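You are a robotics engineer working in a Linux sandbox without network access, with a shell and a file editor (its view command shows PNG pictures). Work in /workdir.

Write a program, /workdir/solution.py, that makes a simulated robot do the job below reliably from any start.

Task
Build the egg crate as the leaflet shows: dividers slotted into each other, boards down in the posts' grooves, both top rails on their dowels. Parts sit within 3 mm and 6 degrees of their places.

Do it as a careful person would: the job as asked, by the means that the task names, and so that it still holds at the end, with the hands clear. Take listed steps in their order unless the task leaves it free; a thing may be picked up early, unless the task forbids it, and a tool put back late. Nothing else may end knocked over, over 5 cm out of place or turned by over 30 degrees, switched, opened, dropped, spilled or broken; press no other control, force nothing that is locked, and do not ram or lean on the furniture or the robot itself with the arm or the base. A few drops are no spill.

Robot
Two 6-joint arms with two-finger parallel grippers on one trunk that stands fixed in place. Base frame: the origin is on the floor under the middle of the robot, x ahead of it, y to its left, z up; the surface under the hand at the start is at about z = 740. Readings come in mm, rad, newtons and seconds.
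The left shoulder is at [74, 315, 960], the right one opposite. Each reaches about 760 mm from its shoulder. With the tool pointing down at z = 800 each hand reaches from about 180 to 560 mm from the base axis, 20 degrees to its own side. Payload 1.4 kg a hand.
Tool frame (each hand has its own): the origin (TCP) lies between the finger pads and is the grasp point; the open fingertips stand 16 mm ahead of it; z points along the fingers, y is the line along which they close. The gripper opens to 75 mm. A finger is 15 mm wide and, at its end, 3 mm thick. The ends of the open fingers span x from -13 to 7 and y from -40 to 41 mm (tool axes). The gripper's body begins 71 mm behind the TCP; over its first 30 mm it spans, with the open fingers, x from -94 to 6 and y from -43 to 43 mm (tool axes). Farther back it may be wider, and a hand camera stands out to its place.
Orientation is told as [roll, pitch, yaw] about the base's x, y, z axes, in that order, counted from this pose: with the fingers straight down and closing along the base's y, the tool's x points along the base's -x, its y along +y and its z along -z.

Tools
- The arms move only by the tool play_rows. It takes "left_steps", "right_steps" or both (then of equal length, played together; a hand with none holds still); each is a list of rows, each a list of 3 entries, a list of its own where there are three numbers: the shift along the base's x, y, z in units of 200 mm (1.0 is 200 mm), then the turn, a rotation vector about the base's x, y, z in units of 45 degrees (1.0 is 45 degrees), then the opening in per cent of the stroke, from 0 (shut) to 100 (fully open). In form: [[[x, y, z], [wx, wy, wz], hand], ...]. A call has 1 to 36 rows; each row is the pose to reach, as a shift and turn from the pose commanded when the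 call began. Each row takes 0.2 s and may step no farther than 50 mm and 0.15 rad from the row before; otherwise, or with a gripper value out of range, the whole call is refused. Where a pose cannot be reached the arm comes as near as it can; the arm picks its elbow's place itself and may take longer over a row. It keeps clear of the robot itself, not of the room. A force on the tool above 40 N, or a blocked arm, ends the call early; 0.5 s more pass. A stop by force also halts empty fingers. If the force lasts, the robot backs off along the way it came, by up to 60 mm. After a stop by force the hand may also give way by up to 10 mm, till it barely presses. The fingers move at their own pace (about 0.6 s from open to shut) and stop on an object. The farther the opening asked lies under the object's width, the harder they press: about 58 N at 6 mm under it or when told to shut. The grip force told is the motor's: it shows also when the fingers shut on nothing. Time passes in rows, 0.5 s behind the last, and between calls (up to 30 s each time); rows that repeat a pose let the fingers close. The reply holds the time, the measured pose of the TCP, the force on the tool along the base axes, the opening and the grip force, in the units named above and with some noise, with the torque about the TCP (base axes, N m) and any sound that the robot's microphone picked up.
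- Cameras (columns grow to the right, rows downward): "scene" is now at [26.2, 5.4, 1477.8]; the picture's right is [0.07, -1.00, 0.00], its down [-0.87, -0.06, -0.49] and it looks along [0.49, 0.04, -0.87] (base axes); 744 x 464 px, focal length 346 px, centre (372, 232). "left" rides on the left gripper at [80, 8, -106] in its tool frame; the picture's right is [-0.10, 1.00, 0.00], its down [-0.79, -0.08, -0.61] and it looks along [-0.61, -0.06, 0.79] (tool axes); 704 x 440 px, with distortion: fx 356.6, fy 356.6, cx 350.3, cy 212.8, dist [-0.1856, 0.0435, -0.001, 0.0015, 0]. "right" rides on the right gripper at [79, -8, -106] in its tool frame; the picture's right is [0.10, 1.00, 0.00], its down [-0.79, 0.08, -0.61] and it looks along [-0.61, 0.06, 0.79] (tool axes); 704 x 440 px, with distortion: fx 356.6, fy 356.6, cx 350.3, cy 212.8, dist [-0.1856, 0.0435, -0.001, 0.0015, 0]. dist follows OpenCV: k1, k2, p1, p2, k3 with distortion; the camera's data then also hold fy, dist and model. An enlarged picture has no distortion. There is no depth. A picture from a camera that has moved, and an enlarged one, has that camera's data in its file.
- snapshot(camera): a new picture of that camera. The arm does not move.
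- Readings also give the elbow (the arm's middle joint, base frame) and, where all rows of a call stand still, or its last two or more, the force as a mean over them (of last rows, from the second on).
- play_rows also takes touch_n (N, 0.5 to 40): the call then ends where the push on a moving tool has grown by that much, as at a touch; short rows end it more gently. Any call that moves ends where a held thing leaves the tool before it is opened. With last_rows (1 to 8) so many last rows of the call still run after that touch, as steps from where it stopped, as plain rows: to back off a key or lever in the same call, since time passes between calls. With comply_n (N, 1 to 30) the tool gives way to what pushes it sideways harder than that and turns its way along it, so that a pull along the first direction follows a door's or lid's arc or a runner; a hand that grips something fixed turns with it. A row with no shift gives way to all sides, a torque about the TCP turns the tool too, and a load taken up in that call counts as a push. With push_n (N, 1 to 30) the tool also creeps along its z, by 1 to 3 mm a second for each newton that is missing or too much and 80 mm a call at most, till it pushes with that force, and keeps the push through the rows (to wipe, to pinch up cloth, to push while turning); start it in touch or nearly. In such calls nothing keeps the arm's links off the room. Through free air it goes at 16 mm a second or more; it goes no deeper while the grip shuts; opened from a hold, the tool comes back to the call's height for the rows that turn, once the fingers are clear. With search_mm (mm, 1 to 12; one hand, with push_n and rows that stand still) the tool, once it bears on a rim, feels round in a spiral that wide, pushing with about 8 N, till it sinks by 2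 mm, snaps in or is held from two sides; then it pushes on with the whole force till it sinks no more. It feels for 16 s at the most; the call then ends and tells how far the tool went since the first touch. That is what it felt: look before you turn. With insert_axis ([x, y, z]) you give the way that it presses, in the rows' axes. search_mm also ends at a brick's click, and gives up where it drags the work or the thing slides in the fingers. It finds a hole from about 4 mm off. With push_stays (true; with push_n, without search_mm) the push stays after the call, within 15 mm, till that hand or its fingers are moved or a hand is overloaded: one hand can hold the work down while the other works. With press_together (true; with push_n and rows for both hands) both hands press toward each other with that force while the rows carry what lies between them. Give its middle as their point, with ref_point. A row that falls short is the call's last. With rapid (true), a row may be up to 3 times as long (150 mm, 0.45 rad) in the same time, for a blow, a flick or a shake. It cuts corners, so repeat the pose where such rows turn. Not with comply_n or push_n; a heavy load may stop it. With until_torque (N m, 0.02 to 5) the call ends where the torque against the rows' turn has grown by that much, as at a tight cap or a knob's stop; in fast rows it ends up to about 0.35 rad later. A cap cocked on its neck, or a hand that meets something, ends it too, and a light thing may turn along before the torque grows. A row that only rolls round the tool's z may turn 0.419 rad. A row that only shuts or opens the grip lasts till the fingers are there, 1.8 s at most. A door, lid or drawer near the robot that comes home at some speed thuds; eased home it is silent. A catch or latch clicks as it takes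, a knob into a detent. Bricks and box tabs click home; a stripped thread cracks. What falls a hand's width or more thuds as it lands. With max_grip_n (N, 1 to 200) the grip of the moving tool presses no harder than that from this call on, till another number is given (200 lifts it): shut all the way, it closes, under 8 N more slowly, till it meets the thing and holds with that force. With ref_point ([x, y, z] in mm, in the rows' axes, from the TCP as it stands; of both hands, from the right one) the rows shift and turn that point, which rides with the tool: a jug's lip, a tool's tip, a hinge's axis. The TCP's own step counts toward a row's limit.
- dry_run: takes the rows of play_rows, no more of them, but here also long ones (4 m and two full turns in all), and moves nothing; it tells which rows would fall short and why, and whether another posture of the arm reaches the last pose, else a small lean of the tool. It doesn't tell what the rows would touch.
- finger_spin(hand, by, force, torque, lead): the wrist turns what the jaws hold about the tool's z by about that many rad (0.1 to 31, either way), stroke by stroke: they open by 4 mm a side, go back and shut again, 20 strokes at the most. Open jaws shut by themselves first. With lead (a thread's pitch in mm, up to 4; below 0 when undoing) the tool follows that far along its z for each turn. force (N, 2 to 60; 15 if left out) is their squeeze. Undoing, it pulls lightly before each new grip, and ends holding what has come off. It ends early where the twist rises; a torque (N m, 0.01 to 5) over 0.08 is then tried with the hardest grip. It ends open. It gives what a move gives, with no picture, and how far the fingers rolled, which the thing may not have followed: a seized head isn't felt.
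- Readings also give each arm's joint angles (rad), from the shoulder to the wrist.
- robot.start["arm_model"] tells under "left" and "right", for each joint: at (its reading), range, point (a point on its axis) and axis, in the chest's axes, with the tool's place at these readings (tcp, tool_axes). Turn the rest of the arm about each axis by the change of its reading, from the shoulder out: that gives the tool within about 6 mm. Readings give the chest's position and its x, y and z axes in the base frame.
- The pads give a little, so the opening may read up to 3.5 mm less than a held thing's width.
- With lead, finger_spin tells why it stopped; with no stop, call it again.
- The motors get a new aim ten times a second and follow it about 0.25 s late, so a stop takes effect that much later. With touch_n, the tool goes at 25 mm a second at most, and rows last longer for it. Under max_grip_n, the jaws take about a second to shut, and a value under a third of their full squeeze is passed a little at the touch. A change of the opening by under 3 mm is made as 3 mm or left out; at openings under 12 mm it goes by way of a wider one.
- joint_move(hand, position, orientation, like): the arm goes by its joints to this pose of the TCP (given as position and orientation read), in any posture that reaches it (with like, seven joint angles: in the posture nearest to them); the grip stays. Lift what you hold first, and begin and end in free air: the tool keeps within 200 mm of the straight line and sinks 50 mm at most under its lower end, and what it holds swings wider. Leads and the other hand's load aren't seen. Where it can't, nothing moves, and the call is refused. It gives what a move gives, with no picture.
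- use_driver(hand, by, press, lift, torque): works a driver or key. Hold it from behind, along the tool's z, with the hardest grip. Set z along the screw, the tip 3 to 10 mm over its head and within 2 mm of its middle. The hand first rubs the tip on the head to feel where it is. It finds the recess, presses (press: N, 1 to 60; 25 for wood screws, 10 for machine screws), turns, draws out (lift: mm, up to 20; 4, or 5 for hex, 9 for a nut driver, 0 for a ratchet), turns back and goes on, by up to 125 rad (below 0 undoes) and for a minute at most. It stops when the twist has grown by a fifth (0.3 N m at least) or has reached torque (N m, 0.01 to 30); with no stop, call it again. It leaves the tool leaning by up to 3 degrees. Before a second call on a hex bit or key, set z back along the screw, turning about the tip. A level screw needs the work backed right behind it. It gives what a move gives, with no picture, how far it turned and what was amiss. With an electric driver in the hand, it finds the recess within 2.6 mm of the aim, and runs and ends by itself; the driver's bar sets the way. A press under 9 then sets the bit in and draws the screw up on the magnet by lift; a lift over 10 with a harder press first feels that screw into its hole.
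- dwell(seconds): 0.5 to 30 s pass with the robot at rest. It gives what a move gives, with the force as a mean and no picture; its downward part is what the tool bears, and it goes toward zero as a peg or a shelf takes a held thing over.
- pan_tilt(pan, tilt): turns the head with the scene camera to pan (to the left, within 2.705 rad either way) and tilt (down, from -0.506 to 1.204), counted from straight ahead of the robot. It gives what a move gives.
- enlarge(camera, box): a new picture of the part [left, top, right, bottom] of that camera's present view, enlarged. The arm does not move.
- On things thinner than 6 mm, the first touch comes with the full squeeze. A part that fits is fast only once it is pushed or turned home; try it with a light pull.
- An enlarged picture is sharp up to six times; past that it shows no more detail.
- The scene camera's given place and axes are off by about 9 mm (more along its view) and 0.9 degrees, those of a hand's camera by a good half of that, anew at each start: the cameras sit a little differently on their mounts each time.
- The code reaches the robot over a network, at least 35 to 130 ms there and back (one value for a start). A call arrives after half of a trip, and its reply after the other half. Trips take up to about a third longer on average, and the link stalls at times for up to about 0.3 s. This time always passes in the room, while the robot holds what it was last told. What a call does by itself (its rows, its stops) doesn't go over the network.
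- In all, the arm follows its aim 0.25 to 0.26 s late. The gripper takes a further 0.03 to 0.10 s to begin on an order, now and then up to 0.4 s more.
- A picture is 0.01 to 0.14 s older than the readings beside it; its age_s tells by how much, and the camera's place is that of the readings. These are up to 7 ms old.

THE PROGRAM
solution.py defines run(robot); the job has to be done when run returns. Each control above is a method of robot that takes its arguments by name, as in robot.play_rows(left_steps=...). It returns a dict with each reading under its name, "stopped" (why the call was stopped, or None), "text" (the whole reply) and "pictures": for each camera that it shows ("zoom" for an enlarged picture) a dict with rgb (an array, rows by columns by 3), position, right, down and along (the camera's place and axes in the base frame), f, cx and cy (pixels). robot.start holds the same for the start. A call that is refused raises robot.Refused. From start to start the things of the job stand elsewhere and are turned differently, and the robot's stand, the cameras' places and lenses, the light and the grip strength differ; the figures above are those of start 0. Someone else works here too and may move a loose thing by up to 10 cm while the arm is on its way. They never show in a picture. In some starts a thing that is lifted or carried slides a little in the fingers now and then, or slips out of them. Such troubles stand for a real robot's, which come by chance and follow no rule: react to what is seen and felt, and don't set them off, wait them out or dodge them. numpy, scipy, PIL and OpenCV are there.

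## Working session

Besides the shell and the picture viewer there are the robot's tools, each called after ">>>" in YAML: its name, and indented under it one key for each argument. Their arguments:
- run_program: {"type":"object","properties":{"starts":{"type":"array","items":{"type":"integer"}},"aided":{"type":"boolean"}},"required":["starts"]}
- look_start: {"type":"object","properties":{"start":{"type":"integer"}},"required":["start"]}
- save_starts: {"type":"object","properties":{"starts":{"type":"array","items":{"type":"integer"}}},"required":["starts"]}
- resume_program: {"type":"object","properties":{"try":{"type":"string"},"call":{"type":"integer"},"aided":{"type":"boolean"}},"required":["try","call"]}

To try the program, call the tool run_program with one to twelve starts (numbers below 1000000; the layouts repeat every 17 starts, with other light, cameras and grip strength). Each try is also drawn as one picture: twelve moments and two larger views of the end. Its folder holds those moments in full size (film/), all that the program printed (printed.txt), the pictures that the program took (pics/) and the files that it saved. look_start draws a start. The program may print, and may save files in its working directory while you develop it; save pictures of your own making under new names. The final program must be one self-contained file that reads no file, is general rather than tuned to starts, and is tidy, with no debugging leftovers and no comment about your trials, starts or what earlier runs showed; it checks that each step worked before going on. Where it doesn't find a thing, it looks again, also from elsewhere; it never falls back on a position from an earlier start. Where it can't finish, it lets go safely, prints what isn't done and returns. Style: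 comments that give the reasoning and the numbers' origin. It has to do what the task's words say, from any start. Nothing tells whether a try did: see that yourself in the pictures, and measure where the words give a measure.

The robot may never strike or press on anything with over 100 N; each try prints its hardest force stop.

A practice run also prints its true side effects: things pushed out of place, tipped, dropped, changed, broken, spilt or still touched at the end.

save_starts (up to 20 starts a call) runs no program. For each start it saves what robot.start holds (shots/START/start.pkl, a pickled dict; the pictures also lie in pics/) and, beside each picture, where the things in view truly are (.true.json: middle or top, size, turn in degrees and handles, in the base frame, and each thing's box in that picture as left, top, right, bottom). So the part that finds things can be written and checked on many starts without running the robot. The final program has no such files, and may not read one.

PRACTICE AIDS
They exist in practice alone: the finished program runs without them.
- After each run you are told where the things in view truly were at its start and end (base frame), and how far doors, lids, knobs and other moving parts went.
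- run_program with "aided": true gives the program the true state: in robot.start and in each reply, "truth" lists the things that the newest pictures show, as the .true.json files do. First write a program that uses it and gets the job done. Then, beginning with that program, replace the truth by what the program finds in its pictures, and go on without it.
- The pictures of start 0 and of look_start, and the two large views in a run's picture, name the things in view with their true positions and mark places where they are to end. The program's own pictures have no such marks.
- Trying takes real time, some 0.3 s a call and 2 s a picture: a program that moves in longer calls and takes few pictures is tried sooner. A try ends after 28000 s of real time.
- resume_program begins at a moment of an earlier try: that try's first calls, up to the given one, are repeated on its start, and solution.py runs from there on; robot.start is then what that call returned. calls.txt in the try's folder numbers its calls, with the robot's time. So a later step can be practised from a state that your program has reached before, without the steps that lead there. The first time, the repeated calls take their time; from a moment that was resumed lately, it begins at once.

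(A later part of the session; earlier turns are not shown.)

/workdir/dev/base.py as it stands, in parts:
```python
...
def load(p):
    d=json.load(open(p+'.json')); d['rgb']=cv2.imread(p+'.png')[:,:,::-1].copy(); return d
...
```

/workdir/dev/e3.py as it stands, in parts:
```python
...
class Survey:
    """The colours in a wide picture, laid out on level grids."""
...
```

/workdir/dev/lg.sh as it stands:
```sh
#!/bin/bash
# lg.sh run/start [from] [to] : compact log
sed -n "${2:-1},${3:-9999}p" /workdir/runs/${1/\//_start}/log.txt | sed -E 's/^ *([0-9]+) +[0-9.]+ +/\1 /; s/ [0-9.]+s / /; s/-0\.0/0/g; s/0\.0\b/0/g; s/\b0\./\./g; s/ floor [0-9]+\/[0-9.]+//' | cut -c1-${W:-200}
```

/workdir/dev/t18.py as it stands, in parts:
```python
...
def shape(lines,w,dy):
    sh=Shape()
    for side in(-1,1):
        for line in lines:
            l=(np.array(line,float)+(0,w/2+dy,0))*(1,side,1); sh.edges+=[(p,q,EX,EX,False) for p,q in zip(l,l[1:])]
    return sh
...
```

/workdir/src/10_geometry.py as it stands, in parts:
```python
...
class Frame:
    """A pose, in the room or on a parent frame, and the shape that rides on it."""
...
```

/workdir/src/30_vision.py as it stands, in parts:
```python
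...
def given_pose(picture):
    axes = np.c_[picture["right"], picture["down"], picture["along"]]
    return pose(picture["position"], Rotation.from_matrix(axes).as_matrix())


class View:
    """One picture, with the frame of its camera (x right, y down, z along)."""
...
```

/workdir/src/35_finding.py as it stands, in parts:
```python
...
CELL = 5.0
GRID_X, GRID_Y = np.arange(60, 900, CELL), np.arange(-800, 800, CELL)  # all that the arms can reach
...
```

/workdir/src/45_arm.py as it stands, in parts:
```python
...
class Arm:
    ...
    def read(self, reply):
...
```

```bash
cd /workdir && grep -n "STOPPED\|TEXT" runs/021_start*/log.txt | awk -F: '{print $1}' | uniq -c; ls runs/021_start13 | grep -v jpg | head -20; grep -m3 -n "body" runs/021_start13/calls.txt | cut -c1-600; grep -h -i "stop" runs/02[12]_start*/printed.txt | cut -c1-250; python3 - <<'E'
import pickle,numpy as np
d=pickle.load(open('dev/layouts.pkl','rb'))
for k,v in d.items():
    ys=[];xs=[]
    for t in v:
        if 'leaflet' in t['name']: lf=t['centre']; continue
        a=np.radians(t['yaw']); s=t['size']
        e=abs(np.sin(a))*s[0]/2+abs(np.cos(a))*s[1]/2; ys+=[t['centre'][1]-e,t['centre'][1]+e]
    print(k,round(min(ys)),round(max(ys)),end=' | ')
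E
```

```text
     52 runs/021_start13/log.txt
      4 runs/021_start15/log.txt
      1 runs/021_start17/log.txt
      2 runs/021_start21/log.txt
      1 runs/021_start7/log.txt
calls.txt
film
film.png
loc001.pkl
loc002.pkl
loc003.pkl
loc004.pkl
log.txt
pics
printed.txt
pulses.txt
solution.py
The left arm stopped: stopped in row 3 (left hand): the force on the tool passed its limit at 43 N (the readings are from after the stop); the commanded pose is now the measured one
The right arm stopped: stopped in row 16 (right hand): the force on the tool passed its limit at 51 N (the readings are from after the stop); the commanded pose is now the measured one
The right arm stopped: stopped in row 4 (right hand): the force on the tool passed its limit at 61 N (the readings are from after the stop); the commanded pose is now the measured one
The left arm stopped: stopped in row 22 (left hand): the arm was blocked (forearm on something outside); the commanded pose is now the measured one
The left arm stopped: stopped in row 10 (left hand): the arm was blocked; the commanded pose is now the measured one
The left arm stopped: stopped in row 7 (left hand): the held thing left the tool; the commanded pose is now the measured one
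0 -350 452 | 1 -299 505 | 2 -320 510 | 3 -364 451 | 4 -457 402 | 5 -379 443 | 6 -295 497 | 7 -378 424 | 8 -394 470 | 9 -309 515 | 10 -320 460 | 11 -413 417 | 12 -322 460 | 13 -319 446 | 14 -418 509 | 15 -420 407 | 16 -390 483 | 
```

```bash
cd /workdir && grep -n "TEXT" runs/021_start13/log.txt | head -2; n=$(grep -m1 "TEXT" runs/021_start13/log.txt | awk '{print $1}'); sed -n "$((n-1)),$((n+1))p" runs/021_start13/calls.txt | cut -c1-500; grep -rh -m2 "robot's body" runs/021_start13/*.txt | cut -c1-500 | head -3; grep -l "forearm" runs/021_start*/printed.txt;  grep -l "the arm was blocked;" runs/02[12]_start*/printed.txt
```

```text
31:  48   88.2     TEXT clock: 88.2
124: 155  239.1     TEXT clock: 239.1
47 87.1 s play_rows
48 88.2 s play_rows
49 89.2 s play_rows
runs/021_start21/printed.txt
runs/022_start14/printed.txt
```

```bash
cd /workdir && n=$(grep -n "STOPPED" runs/021_start21/log.txt | tail -1 | cut -d: -f1); W=170 dev/lg.sh 021/21 $((n-8)) $((n+6)); grep -n STOPPED runs/021_start21/log.txt; ls runs/021_start21/film
```

```text
398 watch left
398 insert cross divider [-52.0 0]
399 INDUCED DROP cross divider [430.3 -347.2 807.2]
402 insert RAISED Halt a part has slipped out of the fingers
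402 recover 
403 lose cross divider
403 let_go right
405 park left
406 STOPPED play_rows clock: 509.9
left_position: [221.8, 511.3, 948.3]
left_orientation: [02, .037, .811]
left_ft_force: [.5, .5, .2]
left_wrist_torque: [02, 01, .04]
left_gripper_width: 18.1
left_finger_force: 0
234: 406  509.9    STOPPED play_rows clock: 509.9
00_0s.png
01_101s.png
02_251s.png
03_453s.png
04_701s.png
05_982s.png
06_1334s.png
07_1498s.png
08_1654s.png
09_1815s.png
10_2091s.png
11_2291s.png
```

```bash
cd /workdir && grep -n -A1 "STOPPED" runs/021_start*/log.txt | grep left_position | cut -c1-120; grep -h -A1 "STOPPED" runs/022_start*/log.txt | cut -c1-120; python3 - <<'E'
import cv2,numpy as np
a=cv2.imread('runs/021_start21/film/03_453s.png'); print(a.shape)
import glob
f=sorted(glob.glob('runs/021_start21/pics/*scene.png'))[0]
b=cv2.imread(f); 
h=464; a=cv2.resize(a,(int(a.shape[1]*h/a.shape[0]),h))
cv2.imwrite('dev/a.png',np.hstack([a,b]))
E
```

```text
runs/021_start15/log.txt-214-left_position: [283.6, 350.9, 775.1]
runs/021_start15/log.txt-1031-left_position: [211.0, 272.2, 1007.3]
runs/021_start15/log.txt-1040-left_position: [211.0, 271.8, 1007.4]
runs/021_start21/log.txt-235-left_position: [221.8, 511.3, 948.3]
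 709 1048.5    STOPPED play_rows clock: 1048.5
left_position: [303.5, 585.8, 891.6]
--
1483 1662.5    STOPPED play_rows clock: 1662.5
left_position: [460.8, 540.5, 894.7]
(400, 640, 3)
```

View /workdir/dev/a.png

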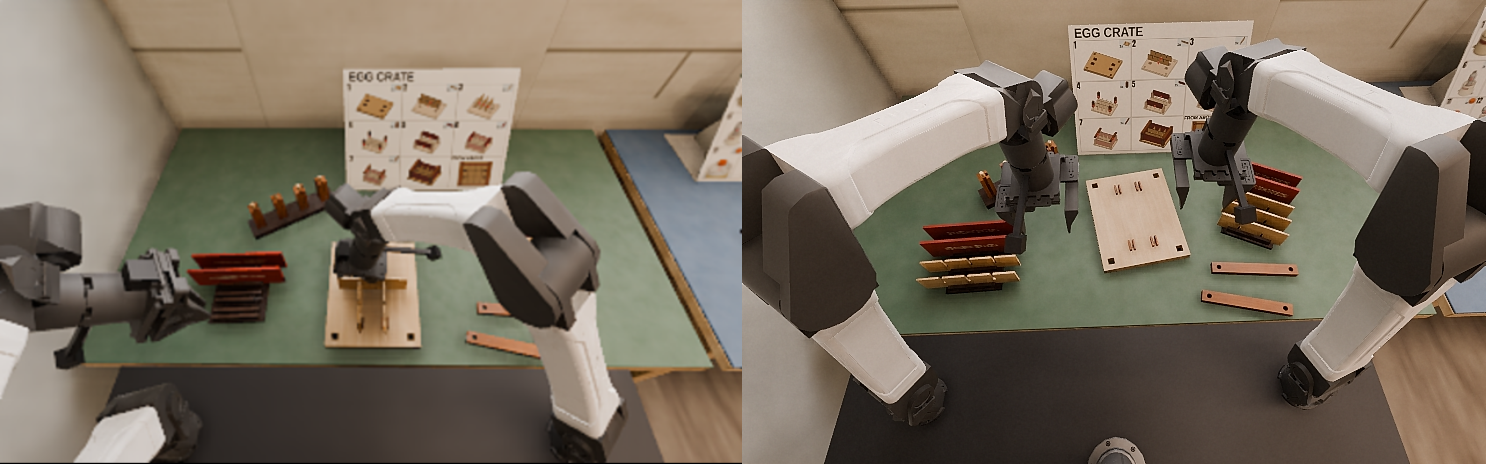

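```bash
cd /workdir && grep -n "def open_table" -A22 src/35_finding.py; grep -n "def on_grid" -B8 -A8 src/35_finding.py; grep -n "class Survey" -A22 src/35_finding.py; sed -n 1,30p dev/t17.py; ls shots | head -40 | tr '\n' ' '
```

```text
67:    def open_table(self, things):
68-        """How far each cell is from the table's edge and from what isn't kit and too bright for a shadow."""
69-        points = grid_points(TABLE + 0.5)
70-        kit = hidden(self.view.camera.world[:3, 3], points.reshape(-1, 3), things, inset=-12).reshape(self.top.shape)
71-        foreign = (self.view.read(self.bright, self.view.project(points)) > 0.5) & ~kit
72-        foreign = cv2.morphologyEx(foreign.astype(np.uint8), cv2.MORPH_OPEN, np.ones((5, 5)))
73-        foreign = cv2.morphologyEx(foreign, cv2.MORPH_CLOSE, np.ones((15, 15)))
74-        return cv2.distanceTransform(self.top & (1 - foreign), cv2.DIST_L2, 3) * CELL
75-
76-    def proposals(self, thing, family, known, count):
77-        """Poses, slid and turned from the thing's own, at which the family's colours fit best."""
78-        base = flat(*thing.world[:2, 3], 0)
79-        taken = {}
80-        probes = []
81-        for part in family:
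82-            if part.kind.colour:
83-                for (x, y, z), weight in colour_probes(part.kind, inv(base) @ part.world):
84-                    z = 4 * round(z / 4)
85-                    if z not in taken:
86-                        points = grid_points(z).reshape(-1, 3)
87-                        taken[z] = hidden(self.view.camera.world[:3, 3], points, known).reshape(self.top.shape)
88-                    chart = np.where(taken[z], np.float32(0.25), self.level(part.kind.colour, z))
89-                    probes.append((x, y, weight * np.pad(chart, 40)))
14-GRID_X, GRID_Y = np.arange(60, 900, CELL), np.arange(-800, 800, CELL)  # all that the arms can reach
15-
16-
17-def grid_points(z):
18-    x, y = np.meshgrid(GRID_X, GRID_Y, indexing="ij")
19-    return np.stack([x, y, np.full_like(x, z)], -1)
20-
21-
22:def on_grid(chart, points):
23-    i = np.clip(((points[..., 0] - GRID_X[0]) / CELL).round().astype(int), 0, len(GRID_X) - 1)
24-    j = np.clip(((points[..., 1] - GRID_Y[0]) / CELL).round().astype(int), 0, len(GRID_Y) - 1)
25-    return chart[i, j]
26-
27-
28-def colour_shares(view, table):
29-    """How likely each pixel is to show each colour, and its tint. Of the pixels in table, most show the table."""
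30-    log = np.log(cv2.GaussianBlur(view.rgb.astype(np.float32), (0, 0), 0.7) + 6)
46:class Survey:
47-    """The colours in a wide picture, laid out on level grids."""
48-
49-    def __init__(self, view):
50-        self.view, self.levels = view, {}
51-        ahead = grid_points(TABLE)[(GRID_X > 300) & (GRID_X < 700)][:, np.abs(GRID_Y) < 480].reshape(-1, 3)
52-        self.shares, tint = colour_shares(view, view.project(ahead))
53-        green = cv2.morphologyEx((self.level("table", TABLE) > 0.5).astype(np.uint8), cv2.MORPH_OPEN, np.ones((3, 3)))
54-        # The kit may cut the table's face into several patches.
55-        _, labels, stats, _ = cv2.connectedComponentsWithStats(green)
56-        areas = np.r_[0, stats[1:, cv2.CC_STAT_AREA]]
57-        patches = (areas > areas.max() / 12)[labels].astype(np.uint8)
58-        self.top = cv2.fillConvexPoly(np.zeros_like(green), cv2.convexHull(cv2.findNonZero(patches)), 1)
59-        self.bright = (tint[..., 2] > 0.05) * (1 - self.shares["table"])
60-
61-    def level(self, colour, z):
62-        if (colour, z) not in self.levels:
63-            uv = self.view.project(grid_points(z))
64-            self.levels[colour, z] = self.view.read(self.shares[colour], uv) * self.view.inside(uv, 0)
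65-        return self.levels[colour, z]
66-
67-    def open_table(self, things):
68-        """How far each cell is from the table's edge and from what isn't kit and too bright for a shadow."""
exec(open('/workdir/dev/base.py').read())
class R: pass
def bench(i):
    r=R(); r.start=pickle.load(open(f'/workdir/shots/{i}/start.pkl','rb')); b=Job(r)
    b.things=layout(i); b.floor=[t for t in b.things if t.kind is FLOOR][0]
    for a in b.arms: a.errors[:]=0
    p=r.start['pictures']['scene']; v=View(p,Frame(given_pose(p))); b.open_table=Survey(v).open_table(b.things)
    for a in b.arms: go(b,a,b.rest_angles(a),False)
    return b
def go(b,a,q,plan=True):
    if plan:
        try: b.route(a,q)
        except Halt as e: print('   !!',e,q/DEG)
    a.q=q; a.hand.local=a.links(q)[-1]
def fmt(T): return '(%d,%d,%d)'%(T[0,3],T[1,3],yaw_of(T)/DEG)
# a kinematic stand-in for the robot
def _follow(a,path,*k,**kw): a.q=np.array(path[-1]); a.hand.local=a.links(a.q)[-1]; return True
Arm.follow=_follow; Arm.play=lambda a,aims,**k:True; Arm.synchronise=lambda a:None; Arm.settle=lambda a,goal,*k:(_follow(a,[a.solve(goal)]),0)[1]
def _open(a,o): a.width=min(o,75) if o else a.last
Arm.open_to=_open
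Job.view=lambda *a,**k:None; Job.look=lambda *a,**k:None; Job.turn_to_fit=lambda *a,**k:None; Job.inspect=lambda s:None
_grip=Job.grip
def grip(s,arm,t,g,*a):
    arm.last=g.width-1; _grip(s,arm,t,g,*a); slant=np.linalg.norm(rotvec((inv(g.hold)@g.take)[:3,:3]))/DEG
    print(' %s:%s%.1f%s'%(t.name[:2],arm.name[0],g.cost,'/%.0f'%slant if slant>1 else ''),end='')
Job.grip=grip
def drag(s,arm,t,path): hold=inv(t.world)@arm.hand.world; t.local=path[-1]; _follow(arm,[arm.solve(t.world@hold)]); print(fmt(t.world),end='')
Job.drag=drag
Job.thread=lambda s,arm,part,place,way:_follow(arm,[arm.solve(s.floor.world@place@inv(part.local))])
_ho=Job.hand_over
0 1 10 11 12 13 14 15 16 2 3 4 5 6 7 8 9 
```

```bash
cd /workdir && export OMP_NUM_THREADS=1 && cat dev/base.py | head -20; sed -n 30,60p dev/t17.py; cat > dev/t26.py <<'E'
exec(open('/workdir/dev/base.py').read())
ims=[]
for i in range(17):
    st=pickle.load(open(f'/workdir/shots/{i}/start.pkl','rb'))
    p=st['pictures']['scene']; v=View(p,Frame(given_pose(p))); s=Survey(v)
    e=[]
    for x in (300,400,500,600,700):
        row=np.flatnonzero(s.top[int((x-60)/CELL)]); e.append((int(GRID_Y[row[0]]),int(GRID_Y[row[-1]])) if len(row) else None)
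    print(i,e,np.round(st['left_position']),np.round(st['left_elbow']),np.round(st['right_position']))
    ims.append(cv2.resize(np.ascontiguousarray(p['rgb'][:,:,::-1]),(310,193),interpolation=cv2.INTER_AREA))
ims.append(ims[0]*0); ims+=[ims[0]*0]*2
cv2.imwrite('/workdir/dev/a.png',np.vstack([np.hstack(ims[k:k+5]) for k in range(0,20,5)]))
E
python3 dev/t26.py
```

```text
import json,pickle,time,glob,sys
for f in sorted(glob.glob('/workdir/src/*.py')): exec(compile(open(f).read(),f,'exec'))
np.set_printoptions(precision=2,suppress=True,linewidth=170)
def load(p):
    d=json.load(open(p+'.json')); d['rgb']=cv2.imread(p+'.png')[:,:,::-1].copy(); return d
def draw(view,marks,scale=1):
    im=cv2.resize(view.rgb[:,:,::-1],None,fx=scale,fy=scale,interpolation=cv2.INTER_LINEAR).copy()
    if view.blind is not None:
        b=cv2.resize(view.blind,im.shape[1::-1],interpolation=cv2.INTER_NEAREST)>0; im[b]=im[b]*.7+(70,0,0)
    m=[m for m in marks if m.view is view]
    if m:
        m=m[0]
        w=m.residuals(1.)[1] if hasattr(m,'sure') else np.ones(len(m.uv))
        for p,ww in zip(m.uv,w):
            cv2.circle(im,tuple((((p+.5)*scale-.5)*8).round().astype(int)),6,(0,255,0) if ww>.15 else (255,0,255),-1,cv2.LINE_AA,3)
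    return im
KINDS={'egg crate floor':(FLOOR,758),'corner post':(POST,756),'long divider':(LONG,748),'long side board':(SIDE,748),'end board':(END,748),'top rail':(RAIL,740),'cross divider':(CROSS,748)}
def truth_things(t):
    T=[Thing(KINDS[x['name']][0],flat(*x['centre'][:2],KINDS[x['name']][1],x['yaw']*DEG)) for x in t if x['name'] in KINDS]
    for r in RACKS:
_ho=Job.hand_over
def ho(s,m): print(' HO',end=''); _ho(s,m)
Job.hand_over=ho
if __name__=='__main__':
  for i in map(int,sys.argv[1:]):
    b=bench(i); t0=time.time(); print(i,end='')
    try: b.build()
    except Halt as e: print('  HALT',e)
    print(' left',len(b.undone()),'t %.1f'%(time.time()-t0),flush=True)
0 [(-620, 660), (-620, 660), (-620, 660), (-620, 660), (-615, 660)] [273. 578. 960.] [ 142.  387. 1204.] [ 289. -414.  956.]
1 [(-595, 655), (-650, 740), (-705, 740), (-755, 695), (-790, 630)] [337. 207. 982.] [ 137.  278. 1217.] [ 292. -408.  959.]
2 [None, (-605, 740), (-670, 740), (-735, 740), (-800, 740)] [278. 573. 961.] [ 144.  386. 1204.] [ 285. -421.  955.]
3 [(-605, 605), (-605, 685), (-605, 685), (-605, 680), (-605, 650)] [327. 225. 999.] [ 122.  285. 1220.] [ 281. -423.  955.]
4 [(-660, 530), (-660, 595), (-570, 570), (-370, 465), (260, 300)] [315. 105. 960.] [ 146.  245. 1211.] [ 302. -142.  959.]
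5 [(-500, 555), (-575, 620), (-655, 665), (-735, 630), (-800, 545)] [354. 180. 959.] [ 157.  265. 1210.] [271. -42. 993.]
6 [(-570, 720), (-570, 725), (-570, 725), (-570, 700), (-570, 645)] [ 294.  269. 1002.] [  85.  297. 1224.] [ 291. -410.  996.]
7 [(-590, 715), (-590, 715), (-530, 715), (-380, 715), (-65, 715)] [271. 576. 960.] [ 141.  387. 1205.] [269. -70. 990.]
8 [(-645, 645), (-645, 645), (-645, 645), (-645, 640), (-640, 640)] [230. 499. 983.] [  91.  329. 1223.] [ 287. -422.  956.]
9 [(-515, 780), (-520, 770), (-520, 730), (-520, 690), (-520, 650)] [275. 290. 958.] [  65.  300. 1224.] [ 306. -374.  956.]
10 [(-620, 595), (-670, 675), (-725, 720), (-775, 685), (-800, 625)] [335. 208. 980.] [ 134.  279. 1218.] [ 286. -415.  957.]
11 [(-535, 610), (-610, 610), (-595, 610), (-520, 610), (-425, 610)] [ 327.  223. 1008.] [ 125.  284. 1220.] [ 315. -110.  994.]
12 [(-630, 570), (-630, 650), (-630, 670), (-635, 670), (-635, 635)] [350. 250. 959.] [ 142.  287. 1216.] [ 292. -418.  991.]
13 [(-595, 590), (-595, 685), (-595, 720), (-595, 720), (-595, 720)] [ 322.  236. 1025.] [ 120.  287. 1221.] [ 283. -424.  955.]
14 [(-550, 690), (-545, 730), (-545, 730), (-540, 725), (-535, 695)] [315. 244. 997.] [ 108.  291. 1222.] [ 289. -415.  994.]
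15 [(-800, 705), (-750, 705), (-615, 700), (-475, 640), (-330, 545)] [ 281.  187. 1012.] [  92.  286. 1224.] [321. -96. 960.]
16 [(-560, 730), (-560, 730), (-505, 730), (-390, 730), (-155, 725)] [229. 503. 996.] [  92.  330. 1223.] [ 262.  -78. 1009.]
```

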